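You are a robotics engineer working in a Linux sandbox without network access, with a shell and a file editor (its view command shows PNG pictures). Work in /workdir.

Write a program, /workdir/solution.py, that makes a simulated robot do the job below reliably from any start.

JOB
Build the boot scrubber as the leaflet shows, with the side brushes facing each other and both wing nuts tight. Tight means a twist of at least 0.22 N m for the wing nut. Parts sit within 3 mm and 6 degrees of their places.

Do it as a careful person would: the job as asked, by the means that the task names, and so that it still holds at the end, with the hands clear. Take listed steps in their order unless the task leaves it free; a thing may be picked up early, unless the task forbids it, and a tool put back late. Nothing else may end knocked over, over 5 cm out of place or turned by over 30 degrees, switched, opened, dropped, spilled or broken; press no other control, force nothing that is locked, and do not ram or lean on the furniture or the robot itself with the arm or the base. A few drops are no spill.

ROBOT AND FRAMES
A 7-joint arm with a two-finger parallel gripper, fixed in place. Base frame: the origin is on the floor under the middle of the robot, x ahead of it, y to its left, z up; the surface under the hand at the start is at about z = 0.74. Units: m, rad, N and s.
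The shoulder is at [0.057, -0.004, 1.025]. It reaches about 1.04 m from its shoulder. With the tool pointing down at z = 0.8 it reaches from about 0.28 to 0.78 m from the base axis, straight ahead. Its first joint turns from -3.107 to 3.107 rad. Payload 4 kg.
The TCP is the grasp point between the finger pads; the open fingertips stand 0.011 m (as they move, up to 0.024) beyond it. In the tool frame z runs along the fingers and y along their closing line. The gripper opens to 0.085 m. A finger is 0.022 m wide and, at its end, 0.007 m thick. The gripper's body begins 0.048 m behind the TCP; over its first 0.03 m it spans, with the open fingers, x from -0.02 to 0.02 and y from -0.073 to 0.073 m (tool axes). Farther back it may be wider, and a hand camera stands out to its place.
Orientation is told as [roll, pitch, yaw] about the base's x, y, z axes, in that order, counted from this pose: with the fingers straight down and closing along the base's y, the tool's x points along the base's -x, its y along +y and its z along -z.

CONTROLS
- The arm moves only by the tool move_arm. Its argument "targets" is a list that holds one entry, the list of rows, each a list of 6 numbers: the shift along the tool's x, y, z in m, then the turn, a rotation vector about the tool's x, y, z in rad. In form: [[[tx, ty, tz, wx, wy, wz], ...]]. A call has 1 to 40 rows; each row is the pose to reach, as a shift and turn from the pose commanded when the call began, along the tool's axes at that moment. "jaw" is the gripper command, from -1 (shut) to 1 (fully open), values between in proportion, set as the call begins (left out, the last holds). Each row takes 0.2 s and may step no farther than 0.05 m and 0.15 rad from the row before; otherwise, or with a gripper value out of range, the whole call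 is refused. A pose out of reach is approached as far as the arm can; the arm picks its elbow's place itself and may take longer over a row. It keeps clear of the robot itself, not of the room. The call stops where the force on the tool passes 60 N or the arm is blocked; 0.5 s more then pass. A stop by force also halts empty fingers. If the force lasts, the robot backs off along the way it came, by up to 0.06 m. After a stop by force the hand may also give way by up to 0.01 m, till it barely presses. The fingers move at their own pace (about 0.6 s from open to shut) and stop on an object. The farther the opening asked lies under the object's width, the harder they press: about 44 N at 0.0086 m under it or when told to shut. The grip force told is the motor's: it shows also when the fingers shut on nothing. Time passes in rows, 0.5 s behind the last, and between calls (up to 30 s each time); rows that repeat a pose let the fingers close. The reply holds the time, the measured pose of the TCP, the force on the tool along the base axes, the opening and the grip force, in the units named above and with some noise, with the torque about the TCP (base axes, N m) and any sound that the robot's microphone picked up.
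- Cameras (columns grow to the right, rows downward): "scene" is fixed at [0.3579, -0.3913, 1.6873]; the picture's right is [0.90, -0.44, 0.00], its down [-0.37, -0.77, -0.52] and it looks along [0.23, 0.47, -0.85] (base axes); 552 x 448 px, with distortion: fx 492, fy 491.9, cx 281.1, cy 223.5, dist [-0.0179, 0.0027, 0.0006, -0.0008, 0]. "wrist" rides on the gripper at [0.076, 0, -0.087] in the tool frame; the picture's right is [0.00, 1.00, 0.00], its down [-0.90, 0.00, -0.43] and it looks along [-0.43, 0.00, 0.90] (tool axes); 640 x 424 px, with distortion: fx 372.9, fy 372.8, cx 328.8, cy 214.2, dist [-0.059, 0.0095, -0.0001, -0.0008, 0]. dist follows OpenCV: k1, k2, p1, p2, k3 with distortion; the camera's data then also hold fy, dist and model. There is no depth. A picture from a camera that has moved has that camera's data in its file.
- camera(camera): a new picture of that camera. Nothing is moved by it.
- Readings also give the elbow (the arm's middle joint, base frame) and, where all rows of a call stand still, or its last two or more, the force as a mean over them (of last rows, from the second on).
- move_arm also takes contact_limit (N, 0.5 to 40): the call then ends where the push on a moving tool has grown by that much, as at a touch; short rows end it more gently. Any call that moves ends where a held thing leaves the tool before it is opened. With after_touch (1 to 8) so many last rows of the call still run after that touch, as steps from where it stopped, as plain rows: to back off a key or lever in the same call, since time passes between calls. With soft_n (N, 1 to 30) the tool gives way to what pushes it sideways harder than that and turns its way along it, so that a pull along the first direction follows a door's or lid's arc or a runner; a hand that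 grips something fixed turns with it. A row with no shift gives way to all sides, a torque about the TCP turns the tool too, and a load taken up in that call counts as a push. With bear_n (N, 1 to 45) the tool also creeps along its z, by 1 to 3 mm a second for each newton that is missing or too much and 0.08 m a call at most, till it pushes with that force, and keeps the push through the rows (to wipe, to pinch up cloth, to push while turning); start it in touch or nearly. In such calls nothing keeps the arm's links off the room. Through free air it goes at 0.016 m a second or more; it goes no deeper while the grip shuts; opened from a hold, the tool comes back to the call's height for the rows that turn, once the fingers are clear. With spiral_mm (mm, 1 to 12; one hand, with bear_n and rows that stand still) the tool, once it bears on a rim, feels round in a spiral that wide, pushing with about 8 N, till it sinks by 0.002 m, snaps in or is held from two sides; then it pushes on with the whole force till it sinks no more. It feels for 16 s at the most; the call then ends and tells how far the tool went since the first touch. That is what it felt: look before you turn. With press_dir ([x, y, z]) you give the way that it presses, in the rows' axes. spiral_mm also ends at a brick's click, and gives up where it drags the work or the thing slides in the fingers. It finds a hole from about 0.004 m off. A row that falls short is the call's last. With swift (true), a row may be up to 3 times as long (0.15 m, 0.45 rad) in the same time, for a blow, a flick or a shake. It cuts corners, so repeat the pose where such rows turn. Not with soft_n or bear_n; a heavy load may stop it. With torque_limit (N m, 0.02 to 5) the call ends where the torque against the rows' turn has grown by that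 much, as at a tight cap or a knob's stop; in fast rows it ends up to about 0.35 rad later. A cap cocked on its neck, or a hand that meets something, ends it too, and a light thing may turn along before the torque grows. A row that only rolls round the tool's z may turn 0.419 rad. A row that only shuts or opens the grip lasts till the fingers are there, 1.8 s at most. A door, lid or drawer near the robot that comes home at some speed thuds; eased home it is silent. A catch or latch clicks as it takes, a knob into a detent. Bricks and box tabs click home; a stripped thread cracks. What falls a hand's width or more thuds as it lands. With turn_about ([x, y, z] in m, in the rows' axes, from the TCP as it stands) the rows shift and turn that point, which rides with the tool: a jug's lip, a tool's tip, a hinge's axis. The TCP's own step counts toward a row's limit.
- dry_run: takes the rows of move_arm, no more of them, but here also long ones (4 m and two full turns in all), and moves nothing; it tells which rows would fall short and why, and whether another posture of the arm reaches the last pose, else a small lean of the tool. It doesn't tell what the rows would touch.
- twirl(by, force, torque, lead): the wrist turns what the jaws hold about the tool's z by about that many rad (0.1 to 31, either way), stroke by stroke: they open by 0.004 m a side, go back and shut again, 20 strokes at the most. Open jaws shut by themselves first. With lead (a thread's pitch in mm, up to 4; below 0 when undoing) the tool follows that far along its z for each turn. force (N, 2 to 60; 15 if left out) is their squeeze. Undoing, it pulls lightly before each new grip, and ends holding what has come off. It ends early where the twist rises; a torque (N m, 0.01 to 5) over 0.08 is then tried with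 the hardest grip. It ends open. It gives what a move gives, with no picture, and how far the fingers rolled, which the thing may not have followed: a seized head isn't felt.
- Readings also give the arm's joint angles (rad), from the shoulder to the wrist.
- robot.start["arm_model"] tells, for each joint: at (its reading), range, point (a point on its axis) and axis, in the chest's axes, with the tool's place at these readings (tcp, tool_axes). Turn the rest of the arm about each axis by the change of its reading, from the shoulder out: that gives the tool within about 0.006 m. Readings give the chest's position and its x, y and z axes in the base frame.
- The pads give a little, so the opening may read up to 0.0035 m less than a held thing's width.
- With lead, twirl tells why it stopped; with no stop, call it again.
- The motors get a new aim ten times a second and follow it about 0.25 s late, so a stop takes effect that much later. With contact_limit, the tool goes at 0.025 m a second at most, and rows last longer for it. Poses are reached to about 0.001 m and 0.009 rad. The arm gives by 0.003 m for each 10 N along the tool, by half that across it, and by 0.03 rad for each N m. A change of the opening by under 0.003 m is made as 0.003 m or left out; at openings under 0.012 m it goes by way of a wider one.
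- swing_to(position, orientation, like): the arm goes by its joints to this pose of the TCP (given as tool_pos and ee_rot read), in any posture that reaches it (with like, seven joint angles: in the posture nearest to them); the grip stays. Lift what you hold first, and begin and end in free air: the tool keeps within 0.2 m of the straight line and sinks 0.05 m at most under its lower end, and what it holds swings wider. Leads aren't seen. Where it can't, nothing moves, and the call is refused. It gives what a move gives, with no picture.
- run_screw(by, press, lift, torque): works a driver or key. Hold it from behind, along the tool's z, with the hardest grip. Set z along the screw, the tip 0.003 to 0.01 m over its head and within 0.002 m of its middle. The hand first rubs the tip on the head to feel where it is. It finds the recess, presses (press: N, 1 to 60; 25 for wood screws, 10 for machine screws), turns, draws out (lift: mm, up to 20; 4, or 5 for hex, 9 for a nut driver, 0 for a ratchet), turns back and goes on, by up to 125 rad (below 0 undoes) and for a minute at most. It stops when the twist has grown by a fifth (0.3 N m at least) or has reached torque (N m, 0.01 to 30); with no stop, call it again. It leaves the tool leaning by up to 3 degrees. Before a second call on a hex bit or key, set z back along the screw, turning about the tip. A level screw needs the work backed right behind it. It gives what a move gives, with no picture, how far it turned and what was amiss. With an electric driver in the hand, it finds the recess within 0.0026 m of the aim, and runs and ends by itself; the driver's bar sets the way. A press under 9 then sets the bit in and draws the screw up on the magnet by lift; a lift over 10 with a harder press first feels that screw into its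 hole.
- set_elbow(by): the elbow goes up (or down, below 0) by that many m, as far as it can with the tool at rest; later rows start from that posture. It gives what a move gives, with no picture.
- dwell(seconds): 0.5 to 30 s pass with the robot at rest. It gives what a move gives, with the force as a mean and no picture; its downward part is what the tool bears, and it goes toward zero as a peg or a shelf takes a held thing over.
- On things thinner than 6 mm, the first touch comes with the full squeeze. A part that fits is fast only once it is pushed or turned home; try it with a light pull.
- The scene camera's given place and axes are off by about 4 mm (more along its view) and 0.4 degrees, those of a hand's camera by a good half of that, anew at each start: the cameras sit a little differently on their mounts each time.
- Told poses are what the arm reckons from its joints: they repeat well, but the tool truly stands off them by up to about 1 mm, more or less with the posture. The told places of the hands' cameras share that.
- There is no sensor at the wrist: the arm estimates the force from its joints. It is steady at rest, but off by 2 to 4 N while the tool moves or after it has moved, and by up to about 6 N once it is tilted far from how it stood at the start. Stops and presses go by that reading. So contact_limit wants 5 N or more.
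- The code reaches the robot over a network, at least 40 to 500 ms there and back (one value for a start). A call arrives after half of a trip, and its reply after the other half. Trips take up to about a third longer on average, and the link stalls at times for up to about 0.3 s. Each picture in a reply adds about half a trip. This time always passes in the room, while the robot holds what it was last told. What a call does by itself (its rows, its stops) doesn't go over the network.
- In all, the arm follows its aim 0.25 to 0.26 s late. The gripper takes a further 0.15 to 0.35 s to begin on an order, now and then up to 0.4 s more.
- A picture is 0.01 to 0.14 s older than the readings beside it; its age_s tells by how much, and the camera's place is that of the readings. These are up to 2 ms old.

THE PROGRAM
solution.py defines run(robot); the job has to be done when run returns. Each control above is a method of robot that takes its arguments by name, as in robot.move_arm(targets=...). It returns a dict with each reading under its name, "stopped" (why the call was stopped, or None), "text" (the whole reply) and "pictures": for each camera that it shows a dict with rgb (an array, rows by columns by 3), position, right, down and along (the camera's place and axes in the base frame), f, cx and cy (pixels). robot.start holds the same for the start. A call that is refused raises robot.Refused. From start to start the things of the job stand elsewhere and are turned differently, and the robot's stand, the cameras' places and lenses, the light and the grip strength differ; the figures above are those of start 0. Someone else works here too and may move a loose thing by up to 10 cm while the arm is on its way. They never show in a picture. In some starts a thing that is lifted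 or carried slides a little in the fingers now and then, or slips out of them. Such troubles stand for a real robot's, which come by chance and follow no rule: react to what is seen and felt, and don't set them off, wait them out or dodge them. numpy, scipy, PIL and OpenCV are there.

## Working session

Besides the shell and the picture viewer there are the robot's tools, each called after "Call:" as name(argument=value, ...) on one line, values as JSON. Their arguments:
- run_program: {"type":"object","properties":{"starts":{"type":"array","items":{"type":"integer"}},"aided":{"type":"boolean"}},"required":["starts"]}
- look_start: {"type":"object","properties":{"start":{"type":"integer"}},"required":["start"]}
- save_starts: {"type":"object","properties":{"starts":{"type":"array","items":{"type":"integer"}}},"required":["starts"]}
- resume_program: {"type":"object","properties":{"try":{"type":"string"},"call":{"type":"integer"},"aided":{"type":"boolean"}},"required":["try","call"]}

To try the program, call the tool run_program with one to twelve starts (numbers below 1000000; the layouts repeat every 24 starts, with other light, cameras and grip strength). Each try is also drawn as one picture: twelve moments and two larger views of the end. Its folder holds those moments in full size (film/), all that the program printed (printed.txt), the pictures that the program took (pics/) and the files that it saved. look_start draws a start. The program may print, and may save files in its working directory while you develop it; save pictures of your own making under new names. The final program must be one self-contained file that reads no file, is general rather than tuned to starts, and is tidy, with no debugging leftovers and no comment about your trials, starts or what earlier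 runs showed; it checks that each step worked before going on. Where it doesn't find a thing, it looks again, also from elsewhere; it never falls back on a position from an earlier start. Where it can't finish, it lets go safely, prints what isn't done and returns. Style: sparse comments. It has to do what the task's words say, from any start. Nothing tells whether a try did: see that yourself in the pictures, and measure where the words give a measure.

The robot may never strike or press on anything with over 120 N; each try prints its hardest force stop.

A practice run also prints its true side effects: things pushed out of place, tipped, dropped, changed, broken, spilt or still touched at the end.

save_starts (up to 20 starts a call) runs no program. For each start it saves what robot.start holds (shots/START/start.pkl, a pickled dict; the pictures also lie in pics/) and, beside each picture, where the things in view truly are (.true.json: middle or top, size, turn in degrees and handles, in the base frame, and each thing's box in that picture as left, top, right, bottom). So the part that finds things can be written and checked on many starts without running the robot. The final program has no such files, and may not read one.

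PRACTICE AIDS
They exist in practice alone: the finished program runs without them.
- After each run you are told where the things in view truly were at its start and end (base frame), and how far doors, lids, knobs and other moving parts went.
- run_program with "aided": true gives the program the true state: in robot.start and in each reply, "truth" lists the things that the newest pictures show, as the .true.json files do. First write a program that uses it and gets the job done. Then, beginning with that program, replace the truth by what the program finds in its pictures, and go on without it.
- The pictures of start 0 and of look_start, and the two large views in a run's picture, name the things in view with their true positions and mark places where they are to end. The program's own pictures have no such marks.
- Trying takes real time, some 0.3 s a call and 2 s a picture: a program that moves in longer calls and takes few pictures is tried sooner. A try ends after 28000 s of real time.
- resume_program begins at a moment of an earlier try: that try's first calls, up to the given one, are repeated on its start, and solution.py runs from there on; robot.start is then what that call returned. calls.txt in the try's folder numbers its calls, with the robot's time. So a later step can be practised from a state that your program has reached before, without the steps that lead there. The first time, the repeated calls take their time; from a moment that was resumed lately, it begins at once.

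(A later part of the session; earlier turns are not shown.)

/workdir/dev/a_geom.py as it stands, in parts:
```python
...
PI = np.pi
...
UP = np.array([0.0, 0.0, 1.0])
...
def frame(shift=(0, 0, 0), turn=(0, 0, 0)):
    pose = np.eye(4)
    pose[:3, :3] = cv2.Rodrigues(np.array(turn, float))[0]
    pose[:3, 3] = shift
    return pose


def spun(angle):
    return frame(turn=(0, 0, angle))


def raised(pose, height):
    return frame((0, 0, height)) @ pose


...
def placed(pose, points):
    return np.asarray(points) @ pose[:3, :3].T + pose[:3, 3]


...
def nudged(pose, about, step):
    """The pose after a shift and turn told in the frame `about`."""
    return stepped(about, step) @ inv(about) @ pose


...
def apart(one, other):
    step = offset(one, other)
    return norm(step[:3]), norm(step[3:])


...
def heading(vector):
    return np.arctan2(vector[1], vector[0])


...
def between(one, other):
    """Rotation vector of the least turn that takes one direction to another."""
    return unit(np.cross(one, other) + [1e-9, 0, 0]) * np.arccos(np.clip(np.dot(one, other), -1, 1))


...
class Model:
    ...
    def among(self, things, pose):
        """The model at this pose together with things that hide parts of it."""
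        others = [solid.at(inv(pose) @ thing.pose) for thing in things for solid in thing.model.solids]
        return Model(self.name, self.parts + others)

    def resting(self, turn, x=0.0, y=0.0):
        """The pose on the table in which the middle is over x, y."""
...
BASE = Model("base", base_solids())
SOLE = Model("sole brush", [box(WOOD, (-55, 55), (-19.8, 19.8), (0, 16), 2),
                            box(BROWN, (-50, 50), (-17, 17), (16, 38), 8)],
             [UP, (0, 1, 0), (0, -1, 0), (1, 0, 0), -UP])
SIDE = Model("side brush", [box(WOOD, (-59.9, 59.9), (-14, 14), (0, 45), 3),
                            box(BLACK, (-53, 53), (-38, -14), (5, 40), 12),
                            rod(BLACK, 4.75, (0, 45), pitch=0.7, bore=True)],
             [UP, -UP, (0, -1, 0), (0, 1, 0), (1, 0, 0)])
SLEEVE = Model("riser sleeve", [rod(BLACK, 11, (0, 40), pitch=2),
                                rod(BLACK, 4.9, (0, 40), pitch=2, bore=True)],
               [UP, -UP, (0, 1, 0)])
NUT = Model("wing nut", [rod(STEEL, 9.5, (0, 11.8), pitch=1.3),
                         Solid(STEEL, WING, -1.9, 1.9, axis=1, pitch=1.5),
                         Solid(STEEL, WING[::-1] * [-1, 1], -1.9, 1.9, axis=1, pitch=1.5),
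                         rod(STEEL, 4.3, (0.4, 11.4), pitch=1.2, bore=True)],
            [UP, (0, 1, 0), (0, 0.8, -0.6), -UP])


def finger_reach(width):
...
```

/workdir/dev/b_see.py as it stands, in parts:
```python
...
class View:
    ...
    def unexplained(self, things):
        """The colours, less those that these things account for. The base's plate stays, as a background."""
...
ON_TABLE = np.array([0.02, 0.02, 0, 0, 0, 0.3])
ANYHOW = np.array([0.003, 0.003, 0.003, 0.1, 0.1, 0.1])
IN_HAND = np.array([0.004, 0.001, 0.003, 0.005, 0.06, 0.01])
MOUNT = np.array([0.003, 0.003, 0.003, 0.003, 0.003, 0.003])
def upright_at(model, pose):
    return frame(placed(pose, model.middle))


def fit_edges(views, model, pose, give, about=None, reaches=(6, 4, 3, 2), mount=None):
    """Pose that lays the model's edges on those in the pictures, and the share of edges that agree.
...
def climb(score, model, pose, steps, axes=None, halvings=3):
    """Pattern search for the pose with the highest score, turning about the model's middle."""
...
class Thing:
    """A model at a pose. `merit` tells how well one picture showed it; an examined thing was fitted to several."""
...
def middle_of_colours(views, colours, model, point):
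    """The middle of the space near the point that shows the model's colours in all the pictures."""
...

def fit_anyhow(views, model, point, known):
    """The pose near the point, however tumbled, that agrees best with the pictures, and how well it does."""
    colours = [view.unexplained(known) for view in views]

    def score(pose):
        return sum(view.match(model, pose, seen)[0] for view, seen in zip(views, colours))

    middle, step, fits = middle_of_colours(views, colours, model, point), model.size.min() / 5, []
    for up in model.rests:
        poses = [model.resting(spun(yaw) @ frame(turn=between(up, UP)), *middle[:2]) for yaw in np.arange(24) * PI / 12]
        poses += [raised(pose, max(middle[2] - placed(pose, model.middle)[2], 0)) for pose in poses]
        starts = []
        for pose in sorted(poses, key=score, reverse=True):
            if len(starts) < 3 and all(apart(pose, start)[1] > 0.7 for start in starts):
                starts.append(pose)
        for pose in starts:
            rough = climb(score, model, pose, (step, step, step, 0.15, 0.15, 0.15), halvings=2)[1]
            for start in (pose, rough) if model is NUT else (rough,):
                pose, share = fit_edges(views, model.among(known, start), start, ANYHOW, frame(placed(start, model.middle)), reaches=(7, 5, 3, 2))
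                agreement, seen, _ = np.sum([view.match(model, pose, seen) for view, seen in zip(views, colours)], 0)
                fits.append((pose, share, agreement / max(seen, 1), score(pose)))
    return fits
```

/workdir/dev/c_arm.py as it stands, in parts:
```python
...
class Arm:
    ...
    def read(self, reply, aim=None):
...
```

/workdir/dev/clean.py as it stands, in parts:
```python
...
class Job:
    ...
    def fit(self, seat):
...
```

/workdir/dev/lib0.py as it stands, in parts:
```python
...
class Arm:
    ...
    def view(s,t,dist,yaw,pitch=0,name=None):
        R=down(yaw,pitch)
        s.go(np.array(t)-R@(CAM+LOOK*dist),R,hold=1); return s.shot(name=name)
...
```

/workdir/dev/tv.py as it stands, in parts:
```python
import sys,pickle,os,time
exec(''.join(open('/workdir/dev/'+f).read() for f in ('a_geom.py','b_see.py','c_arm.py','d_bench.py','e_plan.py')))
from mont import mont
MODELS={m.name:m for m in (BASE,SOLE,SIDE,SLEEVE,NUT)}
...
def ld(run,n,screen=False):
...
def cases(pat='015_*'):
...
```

```bash
cd /workdir/dev; python3 - <<'E'
s=open('b_see.py').read()
a=s.index('def fit_anyhow(')
s=s[:a]+'''def tidied(model, pose):
    """Of the poses that look alike, the one with z upward and, for a sleeve, with y level."""
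    if model in REVERSIBLE and pose[2, 2] < 0:
        pose = nudged(pose, pose @ frame(model.middle), [0, 0, 0, 0, PI, 0])
    return pose @ spun(heading(pose[2, :2])) if model is SLEEVE else pose


def fit_anyhow(views, model, point, known):
    """The part near the point, however it has tumbled, if the pictures show one."""
    colours = [view.unexplained(known) for view in views]

    def match(pose):
        return np.sum([view.match(model, pose, seen) for view, seen in zip(views, colours)], 0)

    def score(pose):
        return match(pose)[0]

    def fitted(pose, give):
        pose, share = fit_edges(views, model.among(known, pose), pose, give, upright_at(model, pose), (7, 5, 3, 2))
        return tidied(model, pose), share

    middle, step, fits = middle_of_colours(views, colours, model, point), model.size.min() / 5, []
    for up in model.rests:
        poses = [model.resting(spun(yaw) @ frame(turn=between(up, UP)), *middle[:2]) for yaw in np.arange(24) * PI / 12]
        poses += [raised(pose, max(middle[2] - placed(pose, model.middle)[2], 0)) for pose in poses]
        starts = []
        for pose in sorted(poses, key=score, reverse=True):
            if len(starts) < 3 and all(apart(pose, start)[1] > 0.7 for start in starts):
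                starts.append(pose)
        starts += [climb(score, model, pose, (step, step, step, 0.15, 0.15, 0.15), halvings=2)[1] for pose in starts]
        fits += [fitted(pose, ANYHOW) for pose in starts]
    best = max(1, *(score(pose) for pose, _ in fits))
    pose, share = max(fits, key=lambda fit: fit[1] + score(fit[0]) / best)
    if pose[2, 2] > 0.97:
        level = fitted(nudged(pose, upright_at(model, pose), [0, 0, 0, *between(pose[:3, 2], UP)]), LEVEL)
        pose, share = level if level[1] > share - 0.06 else (pose, share)
    agreement, seen, whole = match(pose)
    least_share, least_agreement = (0.55, 0.25) if model is NUT else (0.42, 0.65)
    DEBUG.append((share, agreement / max(seen, 1), seen / whole))
    if share > least_share and agreement > least_agreement * seen and seen > 0.25 * whole:
        return Thing(model, pose, agreement, examined=True)
    return None


'''
s=s.replace("ANYHOW = np.array([0.003, 0.003, 0.003, 0.1, 0.1, 0.1])\n","LEVEL = np.array([0.003, 0.003, 0.003, 0, 0, 0.1])\nANYHOW = np.array([0.003, 0.003, 0.003, 0.1, 0.1, 0.1])\n")
open('b_see.py','w').write(s)
s=open('a_geom.py').read()
s=s.replace("(0, 0.8, -0.6), -UP])\n","(0, 0.8, -0.6), -UP])\nREVERSIBLE = (SIDE, SLEEVE)\n")
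open('a_geom.py','w').write(s)
E
sed -i 's/^from mont import mont/from mont import mont; DEBUG=[]/' tv.py
cat > t5.py <<'E'
from tv import *
def job(c):
    vs=[ld(c['run'],n) for n in range(c['first']+1,c['last']+1)]; d=vs[0][1]; vs=[v for v,_ in vs]
    known=[Thing(BASE,d['base'])]+[t for t in d['loosethings'] if not t.examined]; out=''
    for m in (c['model'],*[m for m in (SOLE,SIDE,SLEEVE,NUT) if m is not c['model']]):
        t=fit_anyhow(vs,m,c['at'],known)
        if m is c['model']: out+=f"{m.name[:4]} {int(c['tilt'])} {t and np.round((t.middle-c['centre'])*1e3).astype(int)} {t and round(np.degrees(np.arccos(np.clip(t.pose[2,2],-1,1))))} {np.round(DEBUG[-1],2)} {t and int(t.merit)}"
        elif t: out+=f" | {m.name[:4]} {np.round(DEBUG[-1],2)} {int(t.merit)} d{norm(t.middle-c['centre']):.3f}"
    return out
if __name__=='__main__':
    from multiprocessing import Pool
    for i,o in enumerate(Pool(2).map(job,cases())): print(i,o)
E
time python3 t5.py
```

```text
0 wing 0 None None [0.79 0.4  1.  ] None | wing [0.79 0.4  1.  ] 1392 d0.001
1 rise 77 [0 0 0] 77 [0.5  0.87 1.  ] 6063 | rise [0.5  0.87 1.  ] 6056 d0.001 | wing [0.76 0.41 1.  ] 1490 d0.095
2 sole 0 [0 0 1] 0 [0.64 0.82 1.  ] 27518 | sole [0.64 0.82 1.  ] 27518 d0.001
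3 wing 90 [0 0 1] 92 [0.74 0.79 1.  ] 3574 | wing [0.74 0.79 1.  ] 3574 d0.001
4 rise 102 [0 0 0] 101 [0.54 0.93 1.  ] 6314 | rise [0.54 0.92 1.  ] 6301 d0.000 | wing [0.7  0.76 1.  ] 3511 d0.045
5 side 0 [0 0 0] 0 [0.86 0.91 1.  ] 45521 | sole [0.44 0.67 1.  ] 24974 d0.005 | side [0.86 0.91 1.  ] 45521 d0.001
6 rise 90 [0 0 1] 91 [0.85 0.87 1.  ] 5377 | rise [0.85 0.88 1.  ] 5399 d0.001
7 side 90 [ 0 -1  1] 90 [0.72 0.82 1.  ] 37491 | side [0.72 0.82 1.  ] 37491 d0.001 | rise [0.51 0.95 1.  ] 8643 d0.040
8 rise 90 [ 0 -1  1] 90 [0.91 0.89 1.  ] 5466 | rise [0.91 0.89 1.  ] 5480 d0.001
9 sole 95 [0 0 0] 95 [0.79 0.88 1.  ] 30317 | sole [0.79 0.88 1.  ] 30317 d0.000
10 side 0 [0 0 1] 180 [0.86 0.93 1.  ] 46915 | sole [0.44 0.67 1.  ] 24587 d0.007 | side [0.86 0.93 1.  ] 46892 d0.001
11 rise 104 [0 0 0] 77 [0.57 0.88 1.  ] 6118 | rise [0.57 0.88 1.  ] 6129 d0.001
12 side 0 [0 0 1] 0 [0.86 0.92 1.  ] 47909 | side [0.86 0.92 1.  ] 47909 d0.001
13 wing 0 None None [0.7  0.42 0.98] None | wing [0.7  0.42 0.98] 1517 d0.001
14 rise 0 [-1  0 -1] 180 [0.9  0.84 1.  ] 4096 | rise [0.9  0.84 1.  ] 4086 d0.001
15 sole 180 [0 1 0] 179 [0.79 0.93 1.  ] 33227 | sole [0.79 0.93 1.  ] 33227 d0.001
16 side 0 [0 1 0] 0 [0.78 0.89 1.  ] 45502 | sole [0.42 0.66 1.  ] 24741 d0.004 | side [0.78 0.89 1.  ] 45502 d0.001 | rise [0.45 0.85 1.  ] 6068 d0.019
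17 wing 180 None None [0.68 0.36 1.  ] None | wing [0.68 0.36 1.  ] 1222 d0.001
18 rise 90 [-1  0  0] 91 [0.79 0.88 1.  ] 5388 | rise [0.79 0.88 1.  ] 5382 d0.001
19 wing 90 [-1  1  1] 95 [0.79 0.76 1.  ] 3018 | wing [0.79 0.76 1.  ] 3018 d0.001
20 rise 90 [-1  1  1] 90 [0.88 0.88 1.  ] 5431 | rise [0.88 0.88 1.  ] 5436 d0.002
21 sole 0 [ 1  0 -1] 8 [0.62 0.87 1.  ] 28300 | sole [0.62 0.87 1.  ] 28300 d0.001
22 side 0 [0 1 1] 0 [0.89 0.92 1.  ] 53923 | sole [0.58 0.67 1.  ] 28908 d0.009 | side [0.89 0.92 1.  ] 53923 d0.001
23 side 96 [0 1 0] 96 [0.7  0.83 1.  ] 39857 | sole [0.51 0.82 0.64] 21167 d0.142 | side [0.7  0.83 1.  ] 39857 d0.001
24 wing 0 None None [0.75 0.45 1.  ] None | wing [0.75 0.45 1.  ] 1500 d0.000
25 rise 90 [0 0 0] 89 [0.82 0.9  1.  ] 5458 | rise [0.82 0.9  1.  ] 5417 d0.000
26 sole 0 [1 1 2] 0 [0.6  0.76 1.  ] 25803 | sole [0.6  0.76 1.  ] 25803 d0.002
27 side 0 [0 0 0] 0 [0.88 0.88 1.  ] 45338 | sole [0.46 0.68 1.  ] 25577 d0.005 | side [0.88 0.88 1.  ] 45338 d0.000 | rise [0.52 0.82 1.  ] 5651 d0.019
28 wing 90 [1 0 0] 92 [0.74 0.79 1.  ] 3599 | wing [0.74 0.79 1.  ] 3599 d0.001
29 rise 75 [0 0 0] 76 [0.64 0.94 1.  ] 6416 | rise [0.64 0.94 1.  ] 6410 d0.001 | wing [0.81 0.69 1.  ] 3002 d0.028
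30 side 97 [0 1 0] 83 [0.76 0.8  0.98] 42004 | side [0.76 0.8  0.98] 42004 d0.001 | rise [0.59 0.93 0.98] 9401 d0.035 | wing [0.74 0.66 1.  ] 2952 d0.062
real	2m28.495s
user	4m45.033s
sys	0m0.701s
```

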